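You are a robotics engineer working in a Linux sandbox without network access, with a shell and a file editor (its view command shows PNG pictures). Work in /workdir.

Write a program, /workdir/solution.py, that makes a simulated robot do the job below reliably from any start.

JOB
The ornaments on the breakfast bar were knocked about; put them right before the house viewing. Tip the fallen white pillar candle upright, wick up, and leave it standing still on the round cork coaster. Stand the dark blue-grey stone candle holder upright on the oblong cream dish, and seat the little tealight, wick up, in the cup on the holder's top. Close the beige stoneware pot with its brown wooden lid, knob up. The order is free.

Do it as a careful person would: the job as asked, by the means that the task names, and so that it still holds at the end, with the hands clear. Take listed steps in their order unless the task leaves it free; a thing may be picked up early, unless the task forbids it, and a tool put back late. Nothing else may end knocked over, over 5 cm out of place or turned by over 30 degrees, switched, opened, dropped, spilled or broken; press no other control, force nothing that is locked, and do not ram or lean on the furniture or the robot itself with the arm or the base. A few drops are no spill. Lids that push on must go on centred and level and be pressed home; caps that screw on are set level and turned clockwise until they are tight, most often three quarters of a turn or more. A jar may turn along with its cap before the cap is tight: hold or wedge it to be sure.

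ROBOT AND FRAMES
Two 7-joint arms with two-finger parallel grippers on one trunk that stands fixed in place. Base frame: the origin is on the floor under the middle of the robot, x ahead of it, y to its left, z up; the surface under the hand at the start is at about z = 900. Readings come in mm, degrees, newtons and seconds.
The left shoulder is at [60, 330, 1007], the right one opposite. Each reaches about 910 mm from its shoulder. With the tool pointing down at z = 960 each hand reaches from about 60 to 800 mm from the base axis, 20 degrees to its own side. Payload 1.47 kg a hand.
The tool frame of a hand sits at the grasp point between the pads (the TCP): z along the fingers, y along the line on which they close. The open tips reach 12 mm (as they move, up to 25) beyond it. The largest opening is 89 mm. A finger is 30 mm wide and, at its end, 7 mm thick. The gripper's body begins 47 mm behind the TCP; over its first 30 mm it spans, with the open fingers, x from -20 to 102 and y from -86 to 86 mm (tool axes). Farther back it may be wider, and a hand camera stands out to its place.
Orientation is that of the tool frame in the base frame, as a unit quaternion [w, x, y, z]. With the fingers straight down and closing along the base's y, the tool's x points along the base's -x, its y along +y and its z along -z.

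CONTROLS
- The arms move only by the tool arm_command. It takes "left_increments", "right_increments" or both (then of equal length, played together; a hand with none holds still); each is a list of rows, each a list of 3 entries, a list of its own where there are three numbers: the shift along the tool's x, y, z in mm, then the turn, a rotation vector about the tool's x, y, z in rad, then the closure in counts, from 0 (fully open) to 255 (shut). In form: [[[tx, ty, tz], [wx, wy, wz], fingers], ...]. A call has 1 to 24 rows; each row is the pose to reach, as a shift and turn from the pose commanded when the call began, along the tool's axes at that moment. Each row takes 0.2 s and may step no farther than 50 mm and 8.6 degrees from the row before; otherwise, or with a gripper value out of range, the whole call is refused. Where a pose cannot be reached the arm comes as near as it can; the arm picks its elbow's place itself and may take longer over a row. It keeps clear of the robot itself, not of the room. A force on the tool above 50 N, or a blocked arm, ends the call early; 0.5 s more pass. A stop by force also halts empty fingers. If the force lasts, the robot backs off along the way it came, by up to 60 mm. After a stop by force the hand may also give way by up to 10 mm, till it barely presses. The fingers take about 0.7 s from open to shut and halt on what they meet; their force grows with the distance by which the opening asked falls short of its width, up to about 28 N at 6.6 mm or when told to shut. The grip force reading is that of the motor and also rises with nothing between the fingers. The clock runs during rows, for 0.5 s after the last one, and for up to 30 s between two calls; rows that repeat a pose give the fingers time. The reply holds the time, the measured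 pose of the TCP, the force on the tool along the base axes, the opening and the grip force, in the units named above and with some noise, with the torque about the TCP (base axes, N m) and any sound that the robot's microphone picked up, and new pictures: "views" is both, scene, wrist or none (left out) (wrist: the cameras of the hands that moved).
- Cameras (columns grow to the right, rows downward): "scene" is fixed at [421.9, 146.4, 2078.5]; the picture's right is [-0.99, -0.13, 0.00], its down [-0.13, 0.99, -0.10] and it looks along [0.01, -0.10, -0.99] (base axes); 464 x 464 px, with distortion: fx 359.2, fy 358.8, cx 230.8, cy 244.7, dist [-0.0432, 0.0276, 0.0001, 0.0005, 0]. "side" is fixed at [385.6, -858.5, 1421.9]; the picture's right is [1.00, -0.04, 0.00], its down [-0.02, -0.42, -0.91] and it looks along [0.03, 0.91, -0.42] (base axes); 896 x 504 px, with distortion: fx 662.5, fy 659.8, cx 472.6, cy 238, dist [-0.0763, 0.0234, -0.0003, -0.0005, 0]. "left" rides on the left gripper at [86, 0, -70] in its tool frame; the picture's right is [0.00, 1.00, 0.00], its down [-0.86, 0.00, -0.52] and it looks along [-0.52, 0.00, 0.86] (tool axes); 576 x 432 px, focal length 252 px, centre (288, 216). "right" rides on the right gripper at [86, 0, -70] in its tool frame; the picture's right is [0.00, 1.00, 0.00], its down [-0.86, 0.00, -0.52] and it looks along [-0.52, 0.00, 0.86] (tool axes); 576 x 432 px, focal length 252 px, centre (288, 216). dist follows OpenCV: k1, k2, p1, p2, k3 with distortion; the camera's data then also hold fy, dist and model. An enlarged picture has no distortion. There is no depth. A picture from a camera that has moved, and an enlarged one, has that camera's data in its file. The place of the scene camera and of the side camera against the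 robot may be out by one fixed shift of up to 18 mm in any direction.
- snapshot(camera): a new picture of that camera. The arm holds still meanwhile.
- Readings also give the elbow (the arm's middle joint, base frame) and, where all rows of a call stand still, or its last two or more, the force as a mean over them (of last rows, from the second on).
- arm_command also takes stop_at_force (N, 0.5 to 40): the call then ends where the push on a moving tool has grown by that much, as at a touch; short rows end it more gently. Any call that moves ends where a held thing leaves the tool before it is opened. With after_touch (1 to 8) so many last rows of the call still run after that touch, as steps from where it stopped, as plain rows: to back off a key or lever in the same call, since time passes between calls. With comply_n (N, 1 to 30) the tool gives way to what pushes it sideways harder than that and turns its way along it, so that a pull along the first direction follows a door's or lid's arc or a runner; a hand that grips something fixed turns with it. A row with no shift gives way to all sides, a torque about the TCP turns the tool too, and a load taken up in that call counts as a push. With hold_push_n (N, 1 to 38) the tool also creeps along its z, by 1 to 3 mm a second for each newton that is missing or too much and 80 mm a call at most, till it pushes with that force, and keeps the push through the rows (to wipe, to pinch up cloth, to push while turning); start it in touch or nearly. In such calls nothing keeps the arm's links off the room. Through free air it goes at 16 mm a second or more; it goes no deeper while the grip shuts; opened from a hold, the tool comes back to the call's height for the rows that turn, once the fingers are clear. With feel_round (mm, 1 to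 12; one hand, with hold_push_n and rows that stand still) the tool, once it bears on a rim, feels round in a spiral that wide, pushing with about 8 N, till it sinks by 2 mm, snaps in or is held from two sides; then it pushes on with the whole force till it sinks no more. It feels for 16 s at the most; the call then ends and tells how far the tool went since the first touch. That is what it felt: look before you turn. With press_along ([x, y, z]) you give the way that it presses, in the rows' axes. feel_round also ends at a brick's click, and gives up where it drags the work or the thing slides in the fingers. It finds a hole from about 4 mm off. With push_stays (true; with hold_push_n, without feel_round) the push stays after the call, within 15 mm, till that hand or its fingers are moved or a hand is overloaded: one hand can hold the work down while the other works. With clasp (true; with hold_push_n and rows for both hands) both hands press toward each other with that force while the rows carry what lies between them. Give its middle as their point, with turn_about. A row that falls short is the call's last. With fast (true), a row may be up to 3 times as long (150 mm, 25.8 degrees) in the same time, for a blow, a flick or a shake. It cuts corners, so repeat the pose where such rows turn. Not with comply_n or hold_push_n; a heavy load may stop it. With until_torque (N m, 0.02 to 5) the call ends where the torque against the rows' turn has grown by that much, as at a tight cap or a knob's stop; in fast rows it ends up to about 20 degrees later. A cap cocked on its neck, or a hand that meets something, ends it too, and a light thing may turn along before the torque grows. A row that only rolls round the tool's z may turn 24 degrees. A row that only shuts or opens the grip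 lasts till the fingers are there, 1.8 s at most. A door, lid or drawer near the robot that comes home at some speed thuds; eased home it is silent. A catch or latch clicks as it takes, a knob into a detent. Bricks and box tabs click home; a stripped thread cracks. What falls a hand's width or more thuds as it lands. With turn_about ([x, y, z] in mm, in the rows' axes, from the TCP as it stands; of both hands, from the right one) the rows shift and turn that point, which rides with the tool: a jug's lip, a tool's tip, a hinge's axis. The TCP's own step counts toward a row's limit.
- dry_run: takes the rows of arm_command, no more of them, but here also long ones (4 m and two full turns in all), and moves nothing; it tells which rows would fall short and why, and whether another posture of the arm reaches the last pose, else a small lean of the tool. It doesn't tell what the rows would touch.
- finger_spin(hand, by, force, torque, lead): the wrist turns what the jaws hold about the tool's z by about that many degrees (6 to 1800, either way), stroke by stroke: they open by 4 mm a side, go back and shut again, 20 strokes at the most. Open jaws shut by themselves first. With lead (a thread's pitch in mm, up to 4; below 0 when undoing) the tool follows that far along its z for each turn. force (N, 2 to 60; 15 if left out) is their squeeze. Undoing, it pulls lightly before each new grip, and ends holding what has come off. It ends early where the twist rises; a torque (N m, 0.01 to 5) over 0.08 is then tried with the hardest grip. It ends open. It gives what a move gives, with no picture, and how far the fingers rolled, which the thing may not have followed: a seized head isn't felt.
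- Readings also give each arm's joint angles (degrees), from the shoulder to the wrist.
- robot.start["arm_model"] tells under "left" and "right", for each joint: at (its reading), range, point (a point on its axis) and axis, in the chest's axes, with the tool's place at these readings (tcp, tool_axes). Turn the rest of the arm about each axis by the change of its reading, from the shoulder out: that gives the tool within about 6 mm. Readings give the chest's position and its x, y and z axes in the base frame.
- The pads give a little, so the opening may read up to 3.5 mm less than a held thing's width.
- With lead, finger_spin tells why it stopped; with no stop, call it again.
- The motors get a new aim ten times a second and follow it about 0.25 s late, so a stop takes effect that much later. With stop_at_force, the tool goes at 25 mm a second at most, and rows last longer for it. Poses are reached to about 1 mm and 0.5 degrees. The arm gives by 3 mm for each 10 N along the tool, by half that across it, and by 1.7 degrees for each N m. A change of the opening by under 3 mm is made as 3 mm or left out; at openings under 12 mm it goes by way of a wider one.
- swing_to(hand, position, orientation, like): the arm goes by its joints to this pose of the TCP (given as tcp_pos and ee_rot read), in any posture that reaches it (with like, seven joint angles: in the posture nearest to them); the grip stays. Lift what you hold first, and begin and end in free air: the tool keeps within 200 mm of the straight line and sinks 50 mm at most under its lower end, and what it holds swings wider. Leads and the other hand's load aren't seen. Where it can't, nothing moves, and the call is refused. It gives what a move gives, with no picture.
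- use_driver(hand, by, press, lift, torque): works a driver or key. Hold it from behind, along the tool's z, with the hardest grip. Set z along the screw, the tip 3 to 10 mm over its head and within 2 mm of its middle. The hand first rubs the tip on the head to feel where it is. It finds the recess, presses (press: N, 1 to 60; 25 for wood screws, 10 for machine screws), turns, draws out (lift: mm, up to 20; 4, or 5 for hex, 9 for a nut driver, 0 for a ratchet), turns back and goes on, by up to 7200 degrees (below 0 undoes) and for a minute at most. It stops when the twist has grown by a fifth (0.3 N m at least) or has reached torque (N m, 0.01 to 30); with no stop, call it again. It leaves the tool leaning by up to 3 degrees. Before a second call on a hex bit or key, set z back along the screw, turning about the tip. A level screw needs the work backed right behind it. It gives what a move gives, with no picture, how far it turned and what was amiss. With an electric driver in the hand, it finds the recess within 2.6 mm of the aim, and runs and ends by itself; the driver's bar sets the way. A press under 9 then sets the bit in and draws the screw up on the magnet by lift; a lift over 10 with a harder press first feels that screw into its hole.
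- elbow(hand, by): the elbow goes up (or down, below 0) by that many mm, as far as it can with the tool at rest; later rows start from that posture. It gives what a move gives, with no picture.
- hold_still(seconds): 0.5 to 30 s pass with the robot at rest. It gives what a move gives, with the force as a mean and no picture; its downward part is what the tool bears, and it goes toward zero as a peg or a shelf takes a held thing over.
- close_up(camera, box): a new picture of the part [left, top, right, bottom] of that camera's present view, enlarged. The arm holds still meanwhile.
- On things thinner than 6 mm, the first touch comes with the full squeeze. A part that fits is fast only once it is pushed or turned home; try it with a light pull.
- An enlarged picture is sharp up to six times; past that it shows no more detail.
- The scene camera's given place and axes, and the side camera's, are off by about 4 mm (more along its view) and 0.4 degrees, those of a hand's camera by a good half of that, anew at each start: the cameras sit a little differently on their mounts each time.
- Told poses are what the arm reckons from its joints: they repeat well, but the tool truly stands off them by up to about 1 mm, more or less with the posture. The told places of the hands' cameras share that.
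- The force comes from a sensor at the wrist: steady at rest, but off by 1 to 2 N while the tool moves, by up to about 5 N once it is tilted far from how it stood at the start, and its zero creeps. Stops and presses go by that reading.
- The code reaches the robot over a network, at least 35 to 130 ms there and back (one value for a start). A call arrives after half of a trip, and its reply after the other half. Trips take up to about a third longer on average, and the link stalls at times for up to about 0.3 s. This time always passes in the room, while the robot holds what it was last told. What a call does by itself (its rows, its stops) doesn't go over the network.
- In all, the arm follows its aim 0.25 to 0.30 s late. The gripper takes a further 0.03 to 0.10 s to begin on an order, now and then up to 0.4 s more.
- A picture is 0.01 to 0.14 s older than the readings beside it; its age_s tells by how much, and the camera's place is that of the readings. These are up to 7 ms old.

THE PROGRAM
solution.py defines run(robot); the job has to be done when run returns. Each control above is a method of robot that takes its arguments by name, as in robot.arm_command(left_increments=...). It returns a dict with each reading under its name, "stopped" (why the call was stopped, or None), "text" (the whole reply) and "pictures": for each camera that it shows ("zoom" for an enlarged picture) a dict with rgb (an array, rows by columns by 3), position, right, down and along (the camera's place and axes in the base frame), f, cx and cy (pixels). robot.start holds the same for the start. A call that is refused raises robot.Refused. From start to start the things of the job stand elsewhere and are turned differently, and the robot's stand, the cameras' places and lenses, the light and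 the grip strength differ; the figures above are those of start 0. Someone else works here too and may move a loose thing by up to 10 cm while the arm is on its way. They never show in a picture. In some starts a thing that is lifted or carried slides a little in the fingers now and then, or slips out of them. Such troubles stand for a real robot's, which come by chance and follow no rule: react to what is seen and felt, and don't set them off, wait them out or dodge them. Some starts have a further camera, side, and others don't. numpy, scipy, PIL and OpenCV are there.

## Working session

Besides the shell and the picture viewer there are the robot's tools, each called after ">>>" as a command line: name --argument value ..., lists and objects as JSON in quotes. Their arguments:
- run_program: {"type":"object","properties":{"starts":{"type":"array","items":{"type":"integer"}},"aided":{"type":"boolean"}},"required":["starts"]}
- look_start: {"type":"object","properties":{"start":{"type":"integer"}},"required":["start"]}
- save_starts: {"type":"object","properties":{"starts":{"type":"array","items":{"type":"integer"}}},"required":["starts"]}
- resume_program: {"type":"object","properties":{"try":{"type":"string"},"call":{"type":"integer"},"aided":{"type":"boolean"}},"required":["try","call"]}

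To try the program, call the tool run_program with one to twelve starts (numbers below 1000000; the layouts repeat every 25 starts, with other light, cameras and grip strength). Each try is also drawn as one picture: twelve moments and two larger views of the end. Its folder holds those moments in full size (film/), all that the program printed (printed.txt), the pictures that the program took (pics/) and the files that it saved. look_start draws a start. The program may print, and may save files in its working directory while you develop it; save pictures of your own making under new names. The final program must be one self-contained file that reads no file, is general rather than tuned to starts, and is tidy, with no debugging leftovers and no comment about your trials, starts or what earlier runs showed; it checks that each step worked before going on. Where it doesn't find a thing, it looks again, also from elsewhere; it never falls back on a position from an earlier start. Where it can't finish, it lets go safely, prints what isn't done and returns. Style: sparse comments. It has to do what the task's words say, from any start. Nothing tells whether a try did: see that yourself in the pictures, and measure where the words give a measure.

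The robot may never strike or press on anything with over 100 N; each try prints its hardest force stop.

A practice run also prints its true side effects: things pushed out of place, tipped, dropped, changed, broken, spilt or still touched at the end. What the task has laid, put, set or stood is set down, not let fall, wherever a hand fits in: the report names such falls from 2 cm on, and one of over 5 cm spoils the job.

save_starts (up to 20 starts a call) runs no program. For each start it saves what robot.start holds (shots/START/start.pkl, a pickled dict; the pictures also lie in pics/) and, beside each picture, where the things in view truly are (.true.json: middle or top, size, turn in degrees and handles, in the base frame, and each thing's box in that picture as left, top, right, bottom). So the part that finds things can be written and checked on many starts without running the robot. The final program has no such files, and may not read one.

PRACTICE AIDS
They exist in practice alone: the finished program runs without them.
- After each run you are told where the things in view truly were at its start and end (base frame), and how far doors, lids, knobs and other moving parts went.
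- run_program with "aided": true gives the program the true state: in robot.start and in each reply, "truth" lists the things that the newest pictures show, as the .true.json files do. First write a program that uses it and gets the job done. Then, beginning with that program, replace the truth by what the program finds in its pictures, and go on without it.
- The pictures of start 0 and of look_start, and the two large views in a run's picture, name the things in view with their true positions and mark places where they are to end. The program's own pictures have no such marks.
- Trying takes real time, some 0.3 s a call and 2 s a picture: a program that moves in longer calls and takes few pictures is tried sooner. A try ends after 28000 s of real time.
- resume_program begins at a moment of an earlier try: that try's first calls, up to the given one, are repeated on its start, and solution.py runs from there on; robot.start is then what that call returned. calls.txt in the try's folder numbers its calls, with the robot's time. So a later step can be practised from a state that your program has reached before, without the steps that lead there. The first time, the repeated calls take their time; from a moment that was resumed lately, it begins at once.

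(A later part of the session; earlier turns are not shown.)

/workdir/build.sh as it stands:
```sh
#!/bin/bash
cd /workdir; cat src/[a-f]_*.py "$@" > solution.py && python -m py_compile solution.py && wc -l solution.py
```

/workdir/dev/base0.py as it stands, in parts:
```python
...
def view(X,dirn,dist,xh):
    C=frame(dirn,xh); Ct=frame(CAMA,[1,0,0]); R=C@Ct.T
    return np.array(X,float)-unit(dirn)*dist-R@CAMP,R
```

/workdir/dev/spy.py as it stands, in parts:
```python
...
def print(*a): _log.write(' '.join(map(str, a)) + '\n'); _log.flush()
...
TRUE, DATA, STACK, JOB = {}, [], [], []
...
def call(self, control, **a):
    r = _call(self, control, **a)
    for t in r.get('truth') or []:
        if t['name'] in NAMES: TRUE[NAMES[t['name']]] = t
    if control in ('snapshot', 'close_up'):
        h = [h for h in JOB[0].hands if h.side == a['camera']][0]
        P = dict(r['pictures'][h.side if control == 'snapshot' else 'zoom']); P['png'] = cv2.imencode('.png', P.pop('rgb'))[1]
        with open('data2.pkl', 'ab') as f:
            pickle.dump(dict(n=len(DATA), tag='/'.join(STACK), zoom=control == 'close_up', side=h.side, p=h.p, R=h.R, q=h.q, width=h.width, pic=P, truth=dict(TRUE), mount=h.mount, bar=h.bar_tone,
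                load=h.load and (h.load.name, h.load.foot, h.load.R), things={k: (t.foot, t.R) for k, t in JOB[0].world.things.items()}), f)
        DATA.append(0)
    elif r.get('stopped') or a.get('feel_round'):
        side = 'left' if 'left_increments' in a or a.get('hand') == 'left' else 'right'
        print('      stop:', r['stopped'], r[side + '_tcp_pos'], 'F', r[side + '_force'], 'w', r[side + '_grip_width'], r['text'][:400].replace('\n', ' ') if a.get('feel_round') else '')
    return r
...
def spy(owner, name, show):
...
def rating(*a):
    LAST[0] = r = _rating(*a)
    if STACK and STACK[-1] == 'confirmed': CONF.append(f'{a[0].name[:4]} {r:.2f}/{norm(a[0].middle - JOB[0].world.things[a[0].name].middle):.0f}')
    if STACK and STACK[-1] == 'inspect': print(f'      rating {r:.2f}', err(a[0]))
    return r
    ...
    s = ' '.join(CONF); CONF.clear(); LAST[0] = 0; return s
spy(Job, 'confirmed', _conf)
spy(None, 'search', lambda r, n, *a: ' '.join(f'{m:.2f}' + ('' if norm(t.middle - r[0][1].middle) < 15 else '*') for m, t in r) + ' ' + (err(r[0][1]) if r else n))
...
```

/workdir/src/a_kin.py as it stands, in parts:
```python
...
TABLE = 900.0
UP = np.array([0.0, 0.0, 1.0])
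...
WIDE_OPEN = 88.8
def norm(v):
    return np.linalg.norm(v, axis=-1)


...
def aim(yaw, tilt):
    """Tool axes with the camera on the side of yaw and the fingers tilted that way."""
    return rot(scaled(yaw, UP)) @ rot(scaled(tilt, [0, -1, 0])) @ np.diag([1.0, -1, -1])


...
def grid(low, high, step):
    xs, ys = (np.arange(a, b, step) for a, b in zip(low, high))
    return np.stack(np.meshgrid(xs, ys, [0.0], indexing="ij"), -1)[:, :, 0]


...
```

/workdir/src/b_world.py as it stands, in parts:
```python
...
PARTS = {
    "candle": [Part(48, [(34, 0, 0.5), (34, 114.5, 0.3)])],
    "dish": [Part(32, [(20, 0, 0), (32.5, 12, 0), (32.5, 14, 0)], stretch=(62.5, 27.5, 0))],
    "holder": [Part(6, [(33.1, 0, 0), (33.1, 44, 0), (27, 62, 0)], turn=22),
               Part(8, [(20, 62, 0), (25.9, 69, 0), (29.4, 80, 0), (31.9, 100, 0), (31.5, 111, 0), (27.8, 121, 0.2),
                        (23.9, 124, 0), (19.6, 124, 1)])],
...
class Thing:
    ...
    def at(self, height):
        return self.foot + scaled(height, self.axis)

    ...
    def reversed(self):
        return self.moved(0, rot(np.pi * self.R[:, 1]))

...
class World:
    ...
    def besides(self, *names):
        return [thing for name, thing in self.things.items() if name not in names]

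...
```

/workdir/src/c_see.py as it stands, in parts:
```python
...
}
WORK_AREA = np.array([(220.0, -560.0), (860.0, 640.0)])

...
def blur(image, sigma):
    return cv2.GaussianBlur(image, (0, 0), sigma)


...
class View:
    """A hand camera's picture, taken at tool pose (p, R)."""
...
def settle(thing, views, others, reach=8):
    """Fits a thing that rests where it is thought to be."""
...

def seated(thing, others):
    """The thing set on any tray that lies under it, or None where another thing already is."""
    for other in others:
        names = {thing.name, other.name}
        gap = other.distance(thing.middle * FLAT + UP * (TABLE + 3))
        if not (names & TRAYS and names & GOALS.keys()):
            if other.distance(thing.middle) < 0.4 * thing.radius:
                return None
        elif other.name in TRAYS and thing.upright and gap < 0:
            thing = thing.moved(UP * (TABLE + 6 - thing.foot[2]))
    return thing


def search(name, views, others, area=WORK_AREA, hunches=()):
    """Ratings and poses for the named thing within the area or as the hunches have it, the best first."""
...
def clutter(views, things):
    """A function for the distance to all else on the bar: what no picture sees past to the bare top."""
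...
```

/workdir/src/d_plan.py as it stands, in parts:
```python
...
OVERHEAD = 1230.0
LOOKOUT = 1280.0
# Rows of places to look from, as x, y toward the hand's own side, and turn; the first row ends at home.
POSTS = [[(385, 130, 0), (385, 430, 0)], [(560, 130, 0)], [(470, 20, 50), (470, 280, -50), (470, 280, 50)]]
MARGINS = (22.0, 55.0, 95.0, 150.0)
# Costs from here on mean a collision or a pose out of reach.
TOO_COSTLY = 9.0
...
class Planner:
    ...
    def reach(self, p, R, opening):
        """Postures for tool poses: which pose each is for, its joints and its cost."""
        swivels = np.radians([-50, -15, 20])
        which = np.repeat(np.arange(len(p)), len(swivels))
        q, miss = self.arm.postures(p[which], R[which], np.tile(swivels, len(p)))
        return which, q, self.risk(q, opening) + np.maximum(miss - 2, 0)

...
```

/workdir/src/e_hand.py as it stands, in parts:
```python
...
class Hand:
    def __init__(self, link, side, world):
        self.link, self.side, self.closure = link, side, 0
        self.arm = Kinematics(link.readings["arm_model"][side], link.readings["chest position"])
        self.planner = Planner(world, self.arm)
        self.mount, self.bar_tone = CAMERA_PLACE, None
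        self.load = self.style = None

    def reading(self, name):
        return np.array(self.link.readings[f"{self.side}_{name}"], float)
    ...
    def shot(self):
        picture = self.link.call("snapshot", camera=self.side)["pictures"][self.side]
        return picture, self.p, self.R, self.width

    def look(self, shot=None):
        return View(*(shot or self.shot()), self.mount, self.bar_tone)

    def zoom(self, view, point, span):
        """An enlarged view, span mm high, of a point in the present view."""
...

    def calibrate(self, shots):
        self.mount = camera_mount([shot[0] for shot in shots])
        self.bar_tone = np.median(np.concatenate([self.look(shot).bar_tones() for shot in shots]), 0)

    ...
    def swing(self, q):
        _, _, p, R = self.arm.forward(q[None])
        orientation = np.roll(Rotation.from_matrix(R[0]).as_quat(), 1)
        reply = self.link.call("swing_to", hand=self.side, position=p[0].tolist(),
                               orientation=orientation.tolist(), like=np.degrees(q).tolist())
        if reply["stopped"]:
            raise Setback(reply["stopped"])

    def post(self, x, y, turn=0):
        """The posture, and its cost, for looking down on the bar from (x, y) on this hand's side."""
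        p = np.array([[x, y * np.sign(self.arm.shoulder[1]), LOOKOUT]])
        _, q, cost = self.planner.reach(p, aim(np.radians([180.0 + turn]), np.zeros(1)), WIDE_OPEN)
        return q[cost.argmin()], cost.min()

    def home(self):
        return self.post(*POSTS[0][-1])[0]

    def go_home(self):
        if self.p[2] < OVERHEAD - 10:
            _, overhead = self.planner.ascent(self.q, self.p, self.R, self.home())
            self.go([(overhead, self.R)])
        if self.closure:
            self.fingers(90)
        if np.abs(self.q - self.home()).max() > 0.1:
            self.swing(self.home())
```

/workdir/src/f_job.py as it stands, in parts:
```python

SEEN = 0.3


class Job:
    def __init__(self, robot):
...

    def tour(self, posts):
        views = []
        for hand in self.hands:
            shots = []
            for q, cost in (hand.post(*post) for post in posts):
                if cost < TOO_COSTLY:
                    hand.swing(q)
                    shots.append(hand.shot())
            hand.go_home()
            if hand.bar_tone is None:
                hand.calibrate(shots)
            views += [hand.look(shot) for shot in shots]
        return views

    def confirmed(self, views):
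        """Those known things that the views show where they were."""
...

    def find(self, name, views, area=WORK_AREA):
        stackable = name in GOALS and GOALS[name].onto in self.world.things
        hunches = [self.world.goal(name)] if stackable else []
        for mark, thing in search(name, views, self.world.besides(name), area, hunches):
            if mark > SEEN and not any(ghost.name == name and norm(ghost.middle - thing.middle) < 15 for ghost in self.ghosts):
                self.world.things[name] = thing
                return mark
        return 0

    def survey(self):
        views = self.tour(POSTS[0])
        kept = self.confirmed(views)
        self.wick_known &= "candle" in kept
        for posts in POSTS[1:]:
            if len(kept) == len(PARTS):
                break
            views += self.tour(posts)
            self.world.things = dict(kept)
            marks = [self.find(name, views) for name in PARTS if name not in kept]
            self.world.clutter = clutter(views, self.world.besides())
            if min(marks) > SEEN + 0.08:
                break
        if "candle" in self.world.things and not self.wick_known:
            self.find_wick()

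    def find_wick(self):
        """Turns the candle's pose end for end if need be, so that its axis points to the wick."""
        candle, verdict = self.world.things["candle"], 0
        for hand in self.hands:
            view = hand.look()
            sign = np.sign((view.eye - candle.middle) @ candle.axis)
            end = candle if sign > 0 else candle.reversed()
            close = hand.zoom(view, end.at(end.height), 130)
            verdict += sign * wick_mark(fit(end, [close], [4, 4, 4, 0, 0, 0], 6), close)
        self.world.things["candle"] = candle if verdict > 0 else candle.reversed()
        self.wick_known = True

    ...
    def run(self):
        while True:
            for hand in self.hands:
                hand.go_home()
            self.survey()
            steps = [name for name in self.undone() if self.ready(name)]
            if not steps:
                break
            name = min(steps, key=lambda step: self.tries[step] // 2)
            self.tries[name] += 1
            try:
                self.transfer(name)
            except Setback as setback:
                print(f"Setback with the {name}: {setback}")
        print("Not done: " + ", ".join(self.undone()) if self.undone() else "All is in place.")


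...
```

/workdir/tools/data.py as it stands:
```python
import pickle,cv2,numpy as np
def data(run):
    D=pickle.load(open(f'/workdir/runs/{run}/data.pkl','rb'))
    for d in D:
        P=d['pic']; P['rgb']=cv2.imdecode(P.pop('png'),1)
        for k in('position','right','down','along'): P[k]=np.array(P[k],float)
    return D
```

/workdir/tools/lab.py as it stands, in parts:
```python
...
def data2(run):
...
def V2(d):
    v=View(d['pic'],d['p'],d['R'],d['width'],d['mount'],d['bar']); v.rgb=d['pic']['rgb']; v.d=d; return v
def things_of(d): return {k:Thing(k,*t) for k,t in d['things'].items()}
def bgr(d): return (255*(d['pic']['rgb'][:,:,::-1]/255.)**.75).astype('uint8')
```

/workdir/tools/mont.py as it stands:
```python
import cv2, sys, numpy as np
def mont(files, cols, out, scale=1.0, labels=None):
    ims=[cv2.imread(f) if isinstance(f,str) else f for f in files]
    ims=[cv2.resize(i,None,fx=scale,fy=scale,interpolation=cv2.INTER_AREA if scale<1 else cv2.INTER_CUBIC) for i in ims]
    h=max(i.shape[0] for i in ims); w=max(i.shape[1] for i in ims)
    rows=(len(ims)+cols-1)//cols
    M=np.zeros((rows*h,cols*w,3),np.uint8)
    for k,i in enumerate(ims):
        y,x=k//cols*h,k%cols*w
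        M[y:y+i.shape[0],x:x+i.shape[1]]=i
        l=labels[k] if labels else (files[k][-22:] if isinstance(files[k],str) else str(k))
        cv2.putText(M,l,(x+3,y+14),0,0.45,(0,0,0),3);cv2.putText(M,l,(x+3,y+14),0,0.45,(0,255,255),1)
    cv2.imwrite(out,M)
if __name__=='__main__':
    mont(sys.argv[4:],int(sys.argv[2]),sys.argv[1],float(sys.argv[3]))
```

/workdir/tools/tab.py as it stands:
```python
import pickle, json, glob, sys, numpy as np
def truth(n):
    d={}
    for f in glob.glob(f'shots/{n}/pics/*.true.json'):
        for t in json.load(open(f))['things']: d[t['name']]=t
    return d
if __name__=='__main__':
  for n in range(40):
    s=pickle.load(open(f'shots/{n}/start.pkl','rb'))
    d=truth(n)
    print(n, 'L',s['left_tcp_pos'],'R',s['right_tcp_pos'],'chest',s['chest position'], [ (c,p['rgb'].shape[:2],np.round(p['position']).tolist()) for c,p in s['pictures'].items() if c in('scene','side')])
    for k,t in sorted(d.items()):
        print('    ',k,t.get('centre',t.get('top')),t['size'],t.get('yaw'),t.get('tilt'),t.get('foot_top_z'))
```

```bash
cd /workdir && export OMP_NUM_THREADS=1 && python - <<'EOF'
s=open('src/d_plan.py').read()
a=s.index('LOOKOUT = '); b=s.index('MARGINS =')
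s=s[:a]+'''# Tool poses to look from, as x, y, z, yaw and tilt for the left hand; the right hand mirrors them.
HOME = (385, 430, 1280, 180, 0)
INNER_POSTS = [(385, 130, 1280, 180, 0)]
FURTHER_POSTS = [[(540, 200, 1260, 0, 31)], [(400, 60, 1260, -90, 20), (450, 300, 1260, 90, 20)]]
'''+s[b:]
open('src/d_plan.py','w').write(s)
s=open('src/e_hand.py').read()
a=s.index('    def post('); b=s.index('    def go_home')
s=s[:a]+'''    def post(self, x, y, z, yaw, tilt):
        """The posture for a place to look from, and its cost."""
        side = np.sign(self.arm.shoulder[1])
        _, q, cost = self.planner.reach(np.array([[x, side * y, z]]), aim(*np.radians([[side * yaw], [tilt]])), WIDE_OPEN)
        return q[cost.argmin()], cost.min()

'''+s[b:]
s=s.replace("self.home()","self.home").replace("        self.load = self.style = None\n","        self.load = self.style = None\n        self.home, _ = self.post(*HOME)\n")
s=s.replace('''    def calibrate(self, shots):
''','''    def calibrate(self):
        shots = [self.shot()]
        self.go_home()
        shots.append(self.shot())
''')
open('src/e_hand.py','w').write(s)
s=open('src/f_job.py').read()
a=s.index('    def tour('); b=s.index('    def find(')
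s=s[:a]+'''    def tour(self, posts):
        views = []
        for hand in self.hands:
            for q, cost in (hand.post(*post) for post in posts):
                if cost < TOO_COSTLY:
                    hand.swing(q)
                    views.append(hand.look())
            hand.go_home()
        return views

'''+s[b:]
a=s.index('    def survey('); b=s.index('    def find_wick(')
s=s[:a]+'''    def survey(self):
        """Looks whether all is where it was, and seeks from further places whatever is not."""
        for hand in self.hands:
            hand.go_home()
        known, views = self.world.things, [hand.look() for hand in self.hands]
        if len(confirmed(known, views)) < len(PARTS):
            views += self.tour(INNER_POSTS)
            self.world.clutter = clutter(views, [])
            for posts in FURTHER_POSTS:
                views += self.tour(posts)
                self.world.things = confirmed(known, views)
                self.wick_known &= "candle" in self.world.things
                marks = [self.find(name, views) for name in PARTS if name not in self.world.things]
                self.world.clutter = clutter(views, self.world.besides())
                if all(mark > SEEN + 0.08 for mark in marks):
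                    break
        if "candle" in self.world.things and not self.wick_known:
            self.find_wick()

'''+s[b:]
s=s.replace('''        while True:
            for hand in self.hands:
                hand.go_home()
''','''        for hand in self.hands:
            hand.calibrate()
        while True:
''').replace('''

SEEN = 0.3
''','')
open('src/f_job.py','w').write(s)
s=open('src/c_see.py').read()
s=s.replace('''WORK_AREA = np''','''# The rating from which on a thing counts as seen.
SEEN = 0.3
WORK_AREA = np''')
s=s.replace('''def seated(''','''def confirmed(things, views):
    """Those of the things that the views show where they were."""
    kept = {}
    for name, thing in things.items():
        others = [other for other in things.values() if other is not thing]
        posed = settle(thing, views, others)
        if rating(posed, views, others) > SEEN and norm(posed.middle - thing.middle) < 8:
            kept[name] = thing
    return kept


def seated(''')
open('src/c_see.py','w').write(s)
s=open('dev/spy.py').read()
s=s.replace("spy(Job, 'confirmed', _conf)","spy(None, 'confirmed', _conf)").replace("/{norm(a[0].middle - JOB[0].world.things[a[0].name].middle):.0f}","/{norm(a[0].middle - JOB[0].world.things.get(a[0].name, a[0]).middle):.0f}")
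s=s.replace("print('      stop:', r['stopped'],","print('      stop:', (r['stopped'] or '').split(': ')[-1][:40],")
open('dev/spy.py','w').write(s)
EOF
cat > dev/only_survey.py <<'EOF'

def _only(self):
    for hand in self.hands: hand.calibrate()
    self.survey()
    for hand in self.hands:
        for post in INNER_POSTS + FURTHER_POSTS[0]:
            hand.swing(hand.post(*post)[0]); view = hand.look() if 0 else View(dict(rgb=np.zeros((432,576,3),np.uint8),f=252.1,cx=288,cy=216),hand.p,hand.R,88.8,hand.mount)
            c = self.world.things['candle']; end = c if (view.eye - c.middle) @ c.axis > 0 else c.reversed()
            hand.zoom(view, end.at(end.height), 110)
            if post[0] > 500: hand.zoom(view, self.world.things['tealight'].at(15), 80)
        hand.go_home()
    print('end')
Job.run = _only
EOF
./build.sh dev/spy.py dev/only_survey.py
```

```text
1263 solution.py
```

>>> run_program --starts '[3,6,11,13,16,17,18,21,22,23,24,30]' --aided true

```text
start 3: the program ran to its end; ended at 106 s after 36 calls; force stops 0; side effects: none; picture: runs/013_start3/film.png
truly, at the start (base frame, mm): pillar candle middle [556.0, -10.0, 948.0], turned -49.0 degrees; coaster middle [471.0, 261.0, 903.0], turned -7.0 degrees; stone candle holder middle [684.0, -372.0, 962.0], turned -68.0 degrees; butter dish middle [500.0, 88.0, 908.0], turned 100.0 degrees; tealight middle [397.0, 362.0, 908.0], turned -39.0 degrees; candle holder cup top [684.0, -372.0, 1007.0], turned -90.0 degrees; wooden lid middle [550.0, -135.0, 916.0], turned -89.0 degrees; stoneware pot middle [283.0, 449.0, 937.0], turned 28.0 degrees
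truly, at the end (base frame, mm): pillar candle middle [556.0, -10.0, 948.0], turned -49.0 degrees; coaster middle [471.0, 261.0, 903.0], turned -7.0 degrees; stone candle holder middle [684.0, -372.0, 962.0], turned -68.0 degrees; butter dish middle [500.0, 88.0, 908.0], turned 100.0 degrees; tealight middle [397.0, 362.0, 908.0], turned -39.0 degrees; candle holder cup top [684.0, -372.0, 1007.0], turned -90.0 degrees; wooden lid middle [550.0, -135.0, 916.0], turned -89.0 degrees; stoneware pot middle [283.0, 449.0, 937.0], turned 28.0 degrees; leaf bunch middle [750.0, -420.0, 1092.0], turned -90.0 degrees; teaspoon middle [615.0, 460.0, 907.0], turned -82.0 degrees
end setbacks 0

start 6: the program ran to its end; ended at 109 s after 37 calls; force stops 0; side effects: none; picture: runs/013_start6/film.png
truly, at the start (base frame, mm): pillar candle middle [620.0, -8.0, 934.0], turned -1.0 degrees; coaster middle [633.0, 216.0, 903.0], turned -167.0 degrees; stone candle holder middle [734.0, -372.0, 962.0], turned -68.0 degrees; butter dish middle [380.0, 103.0, 908.0], turned -55.0 degrees; tealight middle [741.0, 143.0, 908.0], turned -24.0 degrees; candle holder cup top [734.0, -372.0, 1007.0], turned -90.0 degrees; wooden lid middle [600.0, -135.0, 916.0], turned -89.0 degrees; stoneware pot middle [550.0, 86.0, 937.0], turned -23.0 degrees
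truly, at the end (base frame, mm): pillar candle middle [620.0, -8.0, 934.0], turned -1.0 degrees; coaster middle [633.0, 216.0, 903.0], turned -167.0 degrees; stone candle holder middle [734.0, -372.0, 962.0], turned -68.0 degrees; butter dish middle [380.0, 103.0, 908.0], turned -55.0 degrees; tealight middle [741.0, 143.0, 908.0], turned -24.0 degrees; candle holder cup top [734.0, -372.0, 1007.0], turned -90.0 degrees; wooden lid middle [600.0, -135.0, 916.0], turned -89.0 degrees; stoneware pot middle [550.0, 86.0, 937.0], turned -23.0 degrees; leaf bunch middle [800.0, -420.0, 1092.0], turned -90.0 degrees
end setbacks 0

start 11: the program ran to its end; ended at 108 s after 37 calls; force stops 0; side effects: none; picture: runs/013_start11/film.png
truly, at the start (base frame, mm): pillar candle middle [635.0, 55.0, 934.0], turned 3.0 degrees; coaster middle [553.0, 447.0, 903.0], turned -179.0 degrees; stone candle holder middle [734.0, -322.0, 962.0], turned -68.0 degrees; butter dish middle [465.0, 88.0, 908.0], turned 168.0 degrees; tealight middle [681.0, 108.0, 908.0], turned 179.0 degrees; candle holder cup top [734.0, -322.0, 1007.0], turned -90.0 degrees; wooden lid middle [600.0, -85.0, 916.0], turned -89.0 degrees; stoneware pot middle [381.0, 360.0, 937.0], turned 116.0 degrees
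truly, at the end (base frame, mm): pillar candle middle [635.0, 55.0, 934.0], turned 3.0 degrees; coaster middle [553.0, 447.0, 903.0], turned -179.0 degrees; stone candle holder middle [734.0, -322.0, 962.0], turned -68.0 degrees; butter dish middle [465.0, 88.0, 908.0], turned 168.0 degrees; tealight middle [681.0, 108.0, 908.0], turned 179.0 degrees; candle holder cup top [734.0, -322.0, 1007.0], turned -90.0 degrees; wooden lid middle [600.0, -85.0, 916.0], turned -89.0 degrees; stoneware pot middle [381.0, 360.0, 937.0], turned 116.0 degrees; leaf bunch middle [800.0, -370.0, 1092.0], turned -90.0 degrees
end setbacks 0

start 13: the program ran to its end; ended at 108 s after 36 calls; force stops 0; side effects: none; picture: runs/013_start13/film.png
truly, at the start (base frame, mm): pillar candle middle [605.0, 5.0, 934.0], turned -3.0 degrees; coaster middle [539.0, 77.0, 903.0], turned -67.0 degrees; stone candle holder middle [734.0, -372.0, 962.0], turned -68.0 degrees; butter dish middle [366.0, -105.0, 908.0], turned -71.0 degrees; tealight middle [652.0, -43.0, 908.0], turned -26.0 degrees; candle holder cup top [734.0, -372.0, 1007.0], turned -90.0 degrees; wooden lid middle [600.0, -135.0, 916.0], turned -89.0 degrees; stoneware pot middle [495.0, 338.0, 937.0], turned -74.0 degrees
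truly, at the end (base frame, mm): pillar candle middle [605.0, 5.0, 934.0], turned -3.0 degrees; coaster middle [539.0, 77.0, 903.0], turned -67.0 degrees; stone candle holder middle [734.0, -372.0, 962.0], turned -68.0 degrees; butter dish middle [366.0, -105.0, 908.0], turned -71.0 degrees; tealight middle [652.0, -43.0, 908.0], turned -26.0 degrees; candle holder cup top [734.0, -372.0, 1007.0], turned -90.0 degrees; wooden lid middle [600.0, -135.0, 916.0], turned -89.0 degrees; stoneware pot middle [495.0, 338.0, 937.0], turned -74.0 degrees; leaf bunch middle [800.0, -420.0, 1092.0], turned -90.0 degrees
end setbacks 0

start 16: the program ran to its end; ended at 111 s after 38 calls; force stops 0; side effects: none; picture: runs/013_start16/film.png
truly, at the start (base frame, mm): pillar candle middle [605.0, 56.0, 946.0], turned 32.0 degrees; coaster middle [550.0, 400.0, 903.0], turned 78.0 degrees; stone candle holder middle [734.0, -322.0, 962.0], turned -68.0 degrees; butter dish middle [635.0, 72.0, 908.0], turned 1.0 degrees; tealight middle [614.0, 198.0, 908.0], turned -22.0 degrees; candle holder cup top [734.0, -322.0, 1007.0], turned -90.0 degrees; wooden lid middle [600.0, -85.0, 916.0], turned -89.0 degrees; stoneware pot middle [420.0, 358.0, 937.0], turned 60.0 degrees
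truly, at the end (base frame, mm): pillar candle middle [605.0, 56.0, 946.0], turned 32.0 degrees; coaster middle [550.0, 400.0, 903.0], turned 78.0 degrees; stone candle holder middle [734.0, -322.0, 962.0], turned -68.0 degrees; butter dish middle [635.0, 72.0, 908.0], turned 1.0 degrees; tealight middle [614.0, 198.0, 908.0], turned -22.0 degrees; candle holder cup top [734.0, -322.0, 1007.0], turned -90.0 degrees; wooden lid middle [600.0, -85.0, 916.0], turned -89.0 degrees; stoneware pot middle [420.0, 358.0, 937.0], turned 60.0 degrees; leaf bunch middle [800.0, -370.0, 1092.0], turned -90.0 degrees
end setbacks 0

start 17: the program ran to its end; ended at 113 s after 38 calls; force stops 0; side effects: none; picture: runs/013_start17/film.png
truly, at the start (base frame, mm): pillar candle middle [615.0, -21.0, 947.0], turned -28.0 degrees; coaster middle [545.0, 539.0, 903.0], turned -152.0 degrees; stone candle holder middle [734.0, -372.0, 962.0], turned -68.0 degrees; butter dish middle [632.0, 54.0, 908.0], turned -14.0 degrees; tealight middle [597.0, 319.0, 908.0], turned -47.0 degrees; candle holder cup top [734.0, -372.0, 1007.0], turned -90.0 degrees; wooden lid middle [600.0, -135.0, 916.0], turned -89.0 degrees; stoneware pot middle [363.0, 68.0, 937.0], turned 139.0 degrees
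truly, at the end (base frame, mm): pillar candle middle [615.0, -21.0, 947.0], turned -28.0 degrees; coaster middle [545.0, 539.0, 903.0], turned -152.0 degrees; stone candle holder middle [734.0, -372.0, 962.0], turned -68.0 degrees; butter dish middle [632.0, 54.0, 908.0], turned -14.0 degrees; tealight middle [597.0, 319.0, 908.0], turned -47.0 degrees; candle holder cup top [734.0, -372.0, 1007.0], turned -90.0 degrees; wooden lid middle [600.0, -135.0, 916.0], turned -89.0 degrees; stoneware pot middle [363.0, 68.0, 937.0], turned 139.0 degrees; leaf bunch middle [800.0, -420.0, 1092.0], turned -90.0 degrees
end setbacks 0

start 18: the program ran to its end; ended at 110 s after 38 calls; force stops 0; side effects: none; picture: runs/013_start18/film.png
truly, at the start (base frame, mm): pillar candle middle [556.0, -45.0, 934.0], turned -2.0 degrees; coaster middle [471.0, 245.0, 903.0], turned -48.0 degrees; stone candle holder middle [684.0, -422.0, 962.0], turned -68.0 degrees; butter dish middle [336.0, -156.0, 908.0], turned 154.0 degrees; tealight middle [714.0, 15.0, 908.0], turned 43.0 degrees; candle holder cup top [684.0, -422.0, 1007.0], turned -90.0 degrees; wooden lid middle [550.0, -185.0, 916.0], turned -89.0 degrees; stoneware pot middle [519.0, 62.0, 937.0], turned -99.0 degrees
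truly, at the end (base frame, mm): pillar candle middle [556.0, -45.0, 934.0], turned -2.0 degrees; coaster middle [471.0, 245.0, 903.0], turned -48.0 degrees; stone candle holder middle [684.0, -422.0, 962.0], turned -68.0 degrees; butter dish middle [336.0, -156.0, 908.0], turned 154.0 degrees; tealight middle [714.0, 15.0, 908.0], turned 43.0 degrees; candle holder cup top [684.0, -422.0, 1007.0], turned -90.0 degrees; wooden lid middle [550.0, -185.0, 916.0], turned -89.0 degrees; stoneware pot middle [519.0, 62.0, 937.0], turned -99.0 degrees; leaf bunch middle [750.0, -470.0, 1092.0], turned -90.0 degrees; sugar bowl lid middle [680.0, 520.0, 976.0], turned -90.0 degrees; teaspoon middle [615.0, 410.0, 907.0], turned -82.0 degrees
end setbacks 0

start 21: the program ran to its end; ended at 110 s after 37 calls; force stops 0; side effects: none; picture: runs/013_start21/film.png
truly, at the start (base frame, mm): pillar candle middle [606.0, 6.0, 934.0], turned -2.0 degrees; coaster middle [527.0, 248.0, 903.0], turned 98.0 degrees; stone candle holder middle [734.0, -372.0, 962.0], turned -68.0 degrees; butter dish middle [393.0, -166.0, 908.0], turned -111.0 degrees; tealight middle [477.0, 135.0, 908.0], turned -133.0 degrees; candle holder cup top [734.0, -372.0, 1007.0], turned -90.0 degrees; wooden lid middle [600.0, -135.0, 916.0], turned -89.0 degrees; stoneware pot middle [492.0, 416.0, 937.0], turned -66.0 degrees
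truly, at the end (base frame, mm): pillar candle middle [606.0, 6.0, 934.0], turned -2.0 degrees; coaster middle [527.0, 248.0, 903.0], turned 98.0 degrees; stone candle holder middle [734.0, -372.0, 962.0], turned -68.0 degrees; butter dish middle [393.0, -166.0, 908.0], turned -111.0 degrees; tealight middle [477.0, 135.0, 908.0], turned -133.0 degrees; candle holder cup top [734.0, -372.0, 1007.0], turned -90.0 degrees; wooden lid middle [600.0, -135.0, 916.0], turned -89.0 degrees; stoneware pot middle [492.0, 416.0, 937.0], turned -66.0 degrees; leaf bunch middle [800.0, -420.0, 1092.0], turned -90.0 degrees
end setbacks 0

start 22: the program ran to its end; ended at 110 s after 38 calls; force stops 0; side effects: none; picture: runs/013_start22/film.png
truly, at the start (base frame, mm): pillar candle middle [556.0, -45.0, 934.0], turned -2.0 degrees; coaster middle [576.0, 146.0, 903.0], turned -152.0 degrees; stone candle holder middle [684.0, -422.0, 962.0], turned -68.0 degrees; butter dish middle [310.0, -110.0, 908.0], turned -57.0 degrees; tealight middle [626.0, -15.0, 908.0], turned -57.0 degrees; candle holder cup top [684.0, -422.0, 1007.0], turned -90.0 degrees; wooden lid middle [550.0, -185.0, 916.0], turned -89.0 degrees; stoneware pot middle [416.0, 188.0, 937.0], turned 86.0 degrees
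truly, at the end (base frame, mm): pillar candle middle [556.0, -45.0, 934.0], turned -2.0 degrees; coaster middle [576.0, 146.0, 903.0], turned -152.0 degrees; stone candle holder middle [684.0, -422.0, 962.0], turned -68.0 degrees; butter dish middle [310.0, -110.0, 908.0], turned -57.0 degrees; tealight middle [626.0, -15.0, 908.0], turned -57.0 degrees; candle holder cup top [684.0, -422.0, 1007.0], turned -90.0 degrees; wooden lid middle [550.0, -185.0, 916.0], turned -89.0 degrees; stoneware pot middle [416.0, 188.0, 937.0], turned 86.0 degrees; leaf bunch middle [750.0, -470.0, 1092.0], turned -90.0 degrees; sugar bowl lid middle [680.0, 520.0, 976.0], turned -90.0 degrees; teaspoon middle [615.0, 410.0, 907.0], turned -82.0 degrees
end setbacks 0

start 23: the program ran to its end; ended at 112 s after 38 calls; force stops 0; side effects: none; picture: runs/013_start23/film.png
truly, at the start (base frame, mm): pillar candle middle [634.0, -1.0, 934.0], turned -2.0 degrees; coaster middle [488.0, 487.0, 903.0], turned -164.0 degrees; stone candle holder middle [734.0, -372.0, 962.0], turned -68.0 degrees; butter dish middle [363.0, -81.0, 908.0], turned -12.0 degrees; tealight middle [495.0, 12.0, 908.0], turned 179.0 degrees; candle holder cup top [734.0, -372.0, 1007.0], turned -90.0 degrees; wooden lid middle [600.0, -135.0, 916.0], turned -89.0 degrees; stoneware pot middle [319.0, 149.0, 937.0], turned -175.0 degrees
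truly, at the end (base frame, mm): pillar candle middle [634.0, -1.0, 934.0], turned -2.0 degrees; coaster middle [488.0, 487.0, 903.0], turned -164.0 degrees; stone candle holder middle [734.0, -372.0, 962.0], turned -68.0 degrees; butter dish middle [363.0, -81.0, 908.0], turned -12.0 degrees; tealight middle [495.0, 12.0, 908.0], turned 179.0 degrees; candle holder cup top [734.0, -372.0, 1007.0], turned -90.0 degrees; wooden lid middle [600.0, -135.0, 916.0], turned -89.0 degrees; stoneware pot middle [319.0, 149.0, 937.0], turned -175.0 degrees; leaf bunch middle [800.0, -420.0, 1092.0], turned -90.0 degrees
end setbacks 0

start 24: the program ran to its end; ended at 110 s after 38 calls; force stops 0; side effects: none; picture: runs/013_start24/film.png
truly, at the start (base frame, mm): pillar candle middle [556.0, -45.0, 934.0], turned -2.0 degrees; coaster middle [505.0, 474.0, 903.0], turned -45.0 degrees; stone candle holder middle [684.0, -422.0, 962.0], turned -68.0 degrees; butter dish middle [380.0, -186.0, 908.0], turned 149.0 degrees; tealight middle [610.0, -49.0, 908.0], turned 19.0 degrees; candle holder cup top [684.0, -422.0, 1007.0], turned -90.0 degrees; wooden lid middle [550.0, -185.0, 916.0], turned -89.0 degrees; stoneware pot middle [412.0, 36.0, 937.0], turned -79.0 degrees; mug middle [720.0, 230.0, 947.0], turned -120.0 degrees
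truly, at the end (base frame, mm): pillar candle middle [556.0, -45.0, 934.0], turned -2.0 degrees; coaster middle [505.0, 474.0, 903.0], turned -45.0 degrees; stone candle holder middle [684.0, -422.0, 962.0], turned -68.0 degrees; butter dish middle [380.0, -186.0, 908.0], turned 149.0 degrees; tealight middle [610.0, -49.0, 908.0], turned 19.0 degrees; candle holder cup top [684.0, -422.0, 1007.0], turned -90.0 degrees; wooden lid middle [550.0, -185.0, 916.0], turned -89.0 degrees; stoneware pot middle [412.0, 36.0, 937.0], turned -79.0 degrees; leaf bunch middle [750.0, -470.0, 1092.0], turned -90.0 degrees; sugar bowl lid middle [680.0, 520.0, 976.0], turned -90.0 degrees; teaspoon middle [615.0, 410.0, 907.0], turned -82.0 degrees
end setbacks 0

start 30: the program ran to its end; ended at 108 s after 37 calls; force stops 0; side effects: none; picture: runs/013_start30/film.png
truly, at the start (base frame, mm): pillar candle middle [556.0, 56.0, 934.0], turned -2.0 degrees; coaster middle [677.0, 177.0, 903.0], turned -172.0 degrees; stone candle holder middle [684.0, -322.0, 962.0], turned -68.0 degrees; butter dish middle [348.0, -172.0, 908.0], turned 103.0 degrees; tealight middle [470.0, 348.0, 908.0], turned 17.0 degrees; candle holder cup top [684.0, -322.0, 1007.0], turned -90.0 degrees; wooden lid middle [550.0, -85.0, 916.0], turned -89.0 degrees; stoneware pot middle [425.0, 212.0, 937.0], turned 145.0 degrees; leaf bunch middle [750.0, -370.0, 1092.0], turned -90.0 degrees
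truly, at the end (base frame, mm): pillar candle middle [556.0, 56.0, 934.0], turned -2.0 degrees; coaster middle [677.0, 177.0, 903.0], turned -172.0 degrees; stone candle holder middle [684.0, -322.0, 962.0], turned -68.0 degrees; butter dish middle [348.0, -172.0, 908.0], turned 103.0 degrees; tealight middle [470.0, 348.0, 908.0], turned 17.0 degrees; candle holder cup top [684.0, -322.0, 1007.0], turned -90.0 degrees; wooden lid middle [550.0, -85.0, 916.0], turned -89.0 degrees; stoneware pot middle [425.0, 212.0, 937.0], turned 145.0 degrees; leaf bunch middle [750.0, -370.0, 1092.0], turned -90.0 degrees; teaspoon middle [615.0, 510.0, 907.0], turned -82.0 degrees
end setbacks 0
```

```bash
cd /workdir; export OMP_NUM_THREADS=1 && cat > tools/srch.py <<'EOF'
import sys,re,numpy as np
for d in sys.argv[1:]:
    out=[]
    for l in open(d+'/log.txt'):
        if 'search#' in l:
            w=l.split(); marks=[x for x in w[3:] if re.match(r'-?\d\.\d\d\*?$',x)]; name=w[3+len(marks)]
            e=re.search(r'ERR \[(.*?)\]',l); e=np.linalg.norm(np.array(e[1].split(),float)) if e else -1
            out.append(f"{name[:3]} {marks[0]}/{([m[:-1] for m in marks if '*' in m]+['0'])[0]} {e:.0f}")
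        if 'wick_mark' in l: out.append('w'+l.split()[3])
    print(d[-7:],' | '.join(out))
EOF
python tools/srch.py runs/013_*
cat > dev/t10.py <<'EOF'
exec(open('/workdir/tools/lab.py').read())
ims=[]
for a in sys.argv[1:]:
    D=data2(a); V=[V2(d) for d in D if not d['zoom'] and d['tag'] in('survey','survey/tour')][:6]; T=things_of(D[-1])
    f=clutter(V,list(T.values())); h=T['holder'].foot
    G=grid((200,-600),(950,700),4); H=sum((f(G+UP*(TABLE+z))<0)*10 for z in range(30,400,10)); H=H+30*(H>0)
    im=cv2.applyColorMap((H/400*255).astype('uint8'),cv2.COLORMAP_TURBO); im[H==0]=0; im=cv2.resize(im,None,fx=2,fy=2,interpolation=0)
    s=cv2.resize((f(G+UP*(TABLE+105))<0).astype('uint8'),None,fx=2,fy=2,interpolation=0); cv2.drawContours(im,cv2.findContours(s,cv2.RETR_LIST,1)[0],-1,(255,0,255),1)
    px=lambda P:(int((P[1]+600)*.5),int((P[0]-200)*.5))
    for th in T.values(): cv2.circle(im,px(th.middle),int(th.radius*.5),(0,255,0),1)
    for o,r in(((84,82),62),((74,-59),52),((36,652),40),((46,792),40)): cv2.circle(im,px(h[:2]+o),int(r*.5),(255,255,255),1)
    ims.append(im)
mont(ims,3,'dev/m1.png',1,sys.argv[1:])
EOF
python dev/t10.py $(cd runs; ls -d 013_*)
```

```text
start11 can 0.69/0.40 2 | dis 0.73/0.40 1 | hol 0.52/0.00 1 | pot 0.54/0.19 0 | coa 0.58/0.20 2 | lid 0.48/0.15 1 | tea 0.57/0.24 3 | w4.4 | w0.7
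start13 can 0.65/0.33 4 | dis 0.73/0.35 2 | hol 0.46/0.00 1 | pot 0.47/0.19 1 | coa 0.57/0.20 1 | lid 0.45/0.18 1 | tea 0.46/0.24 1 | w3.4 | w0.7
start16 can 0.56/0.32 1 | dis 0.71/0.34 0 | hol 0.49/0.00 1 | pot 0.47/0.17 0 | coa 0.56/0.17 2 | lid 0.46/0.18 0 | tea 0.52/0.24 1 | w4.9 | w0.8
start17 can 0.61/0.34 2 | dis 0.72/0.38 2 | hol 0.53/0.00 2 | pot 0.55/0.20 1 | coa 0.60/0.22 1 | lid 0.49/0.19 1 | tea 0.56/0.27 1 | w10.4 | w0.9
start18 can 0.66/0 2 | dis 0.71/0.38 2 | hol 0.50/0.00 1 | pot 0.47/0.17 1 | coa 0.58/0.20 2 | lid 0.50/0.20 1 | tea 0.53/0.24 1 | w0.6 | w0.7
start21 can 0.67/0.34 2 | dis 0.73/0.36 1 | hol 0.48/0.00 1 | pot 0.43/0.19 1 | coa 0.55/0.18 0 | lid 0.44/0.23 1 | tea 0.62/0.23 0 | w3.5 | w0.8
start22 can 0.66/0.34 1 | dis 0.71/0.37 1 | hol 0.52/0.00 1 | pot 0.53/0.17 1 | coa 0.54/0.19 1 | lid 0.51/0.19 1 | tea 0.57/0.24 0 | w3.1 | w0.8
start23 can 0.69/0 1 | dis 0.73/0.35 1 | hol 0.51/0.00 0 | pot 0.52/0.17 1 | coa 0.52/0.22 1 | lid 0.47/0.21 1 | tea 0.54/0.23 2 | w3.2 | w1.1
start24 can 0.64/0.34 1 | dis 0.65/0.33 1 | hol 0.45/0.00 2 | pot 0.49/0.18 2 | coa 0.53/0.19 2 | lid 0.43/0.20 2 | tea 0.60/0.23 0 | w3.9 | w0.8
_start3 can 0.60/0.33 4 | dis 0.61/0.34 0 | hol 0.47/0.00 2 | pot 0.44/0.17 2 | coa 0.55/0.20 2 | lid 0.44/0.22 1 | tea 0.56/0.21 1 | w10.0 | w0.7
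start30 can 0.73/0 2 | dis 0.77/0.31 1 | hol 0.52/0.00 1 | pot 0.53/0.20 1 | coa 0.59/0.17 3 | lid 0.49/0.20 1 | tea 0.56/0.24 1 | w3.1 | w1.1
_start6 can 0.64/0.37 1 | dis 0.76/0.40 1 | hol 0.50/0.00 1 | pot 0.48/0.17 1 | coa 0.57/0.21 2 | lid 0.49/0.20 1 | tea 0.58/0.25 1 | w2.6 | w0.8
```

View /workdir/dev/m1.png

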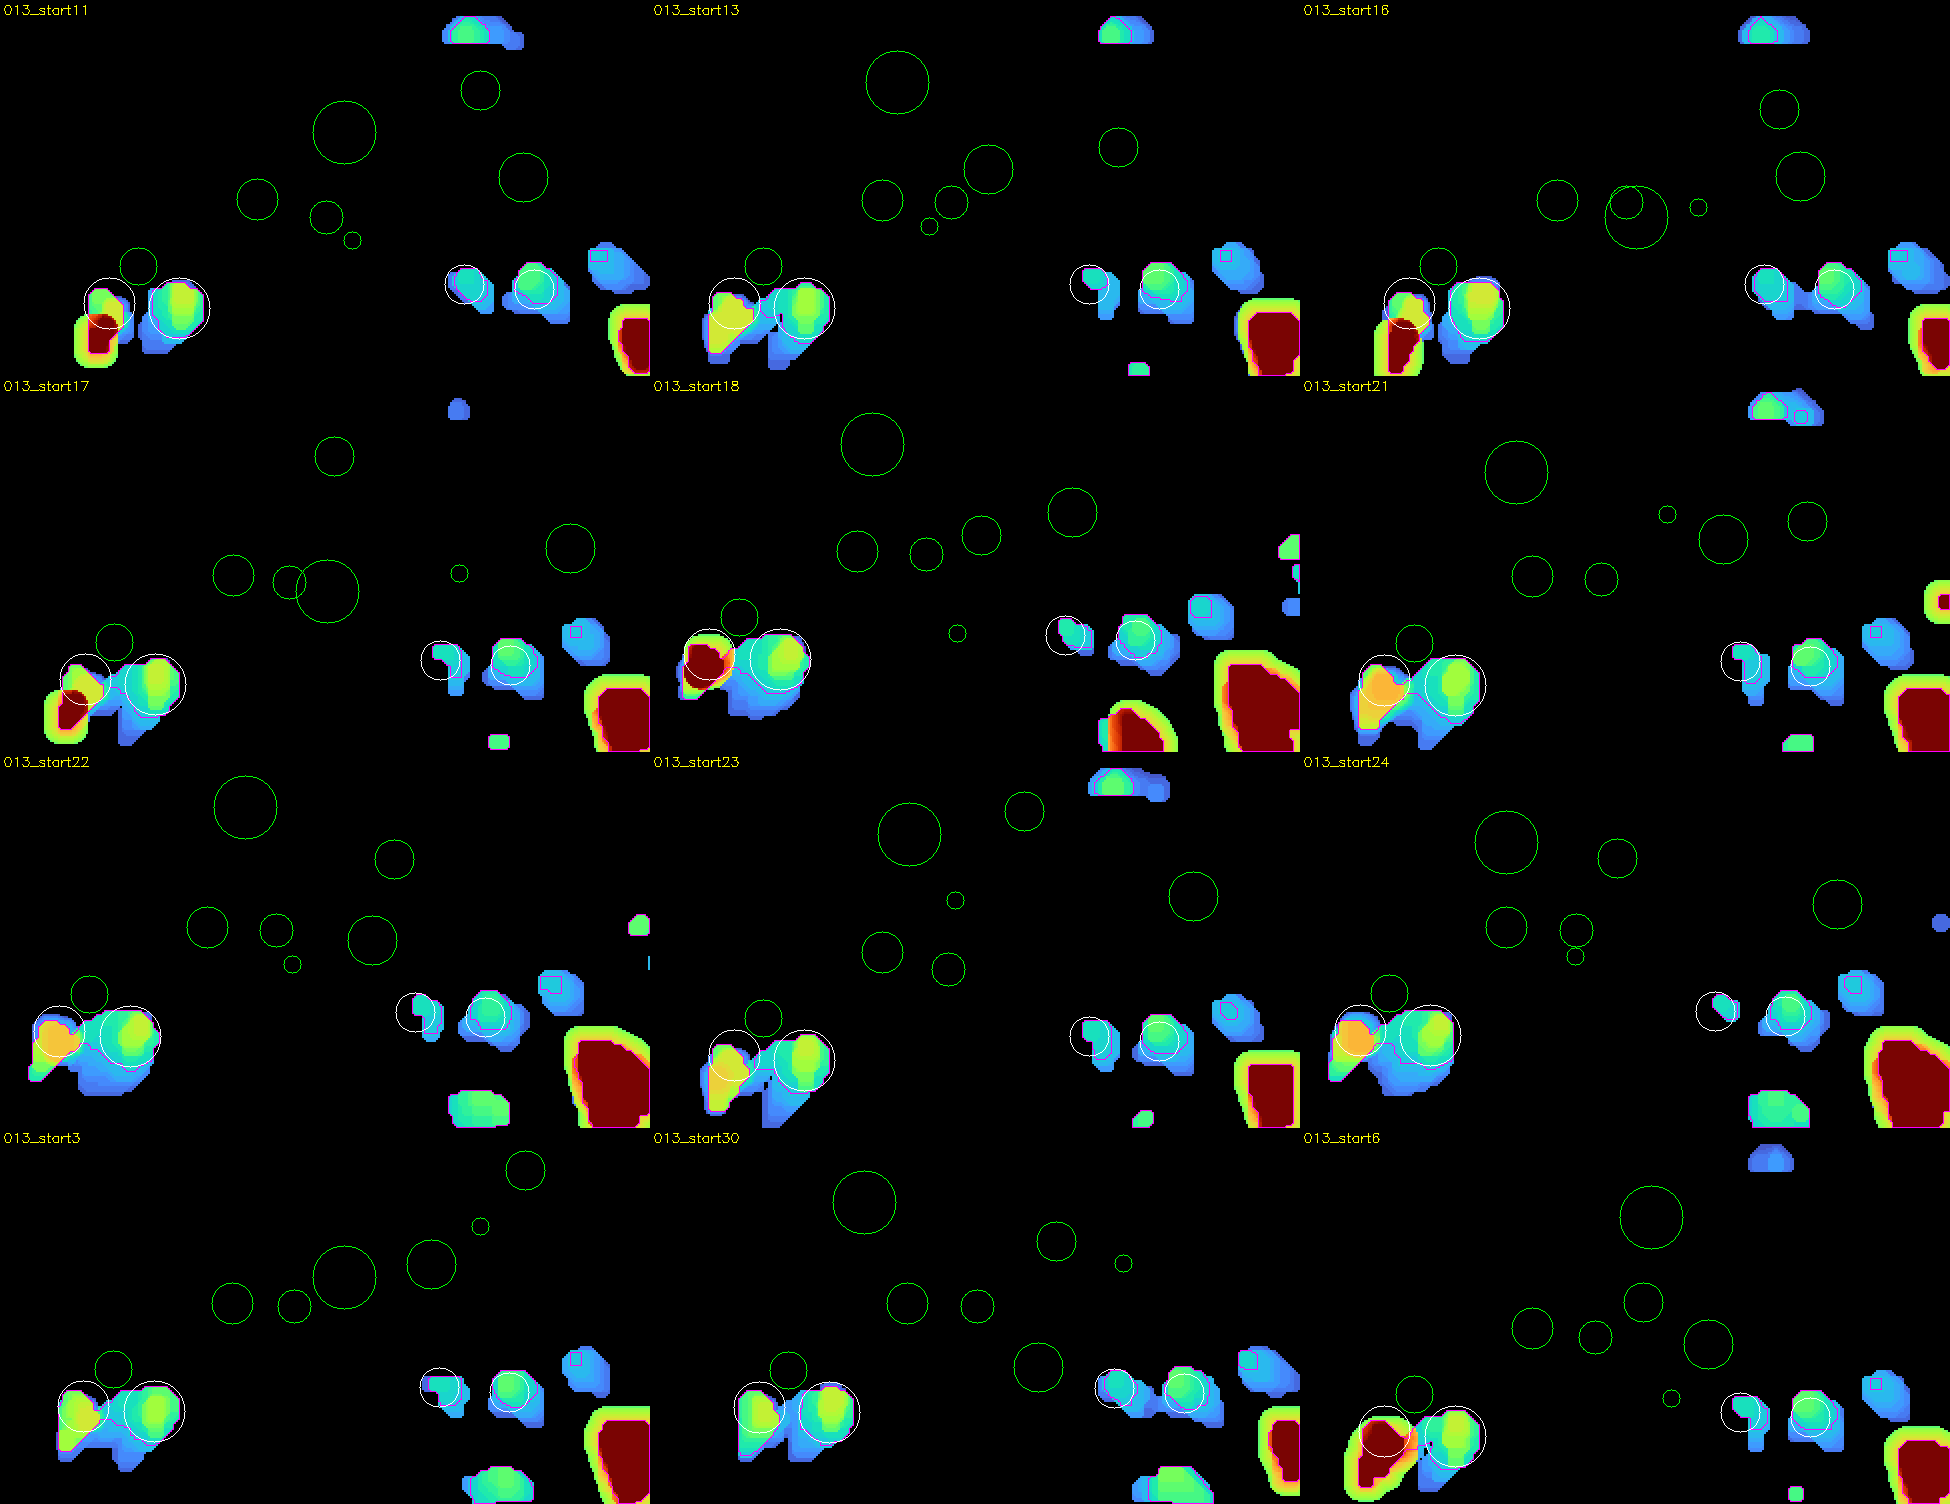

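```bash
cd /workdir && export OMP_NUM_THREADS=1 && cat > dev/t15.py <<'EOF'
exec(open('/workdir/tools/lab.py').read())
ims=[]
for a in sys.argv[1:]:
    D=data2(a); V=[V2(d) for d in D if not d['zoom'] and d['tag'] in('survey','survey/tour')][:6]
    for v in (V[1],V[5],V[0]):
        tone=blur(v.tone,1.0)-v.bar_tone
        im=bgr(v.d); m=im.copy()
        m[tone[...,2]<-.11]=(255,0,0); m[tone[...,1]<-.11]=(0,255,0); m[(tone[...,2]<-.11)&(tone[...,1]<-.11)]=(255,255,0); m[tone[...,0]<-.75]=(0,0,255)
        ims.append(cv2.addWeighted(im,.6,m,.4,0))
mont(ims,3,'dev/m1.png',1.1)
EOF
python dev/t15.py 013_start13 013_start18 013_start30
```

```text
(no output)
```

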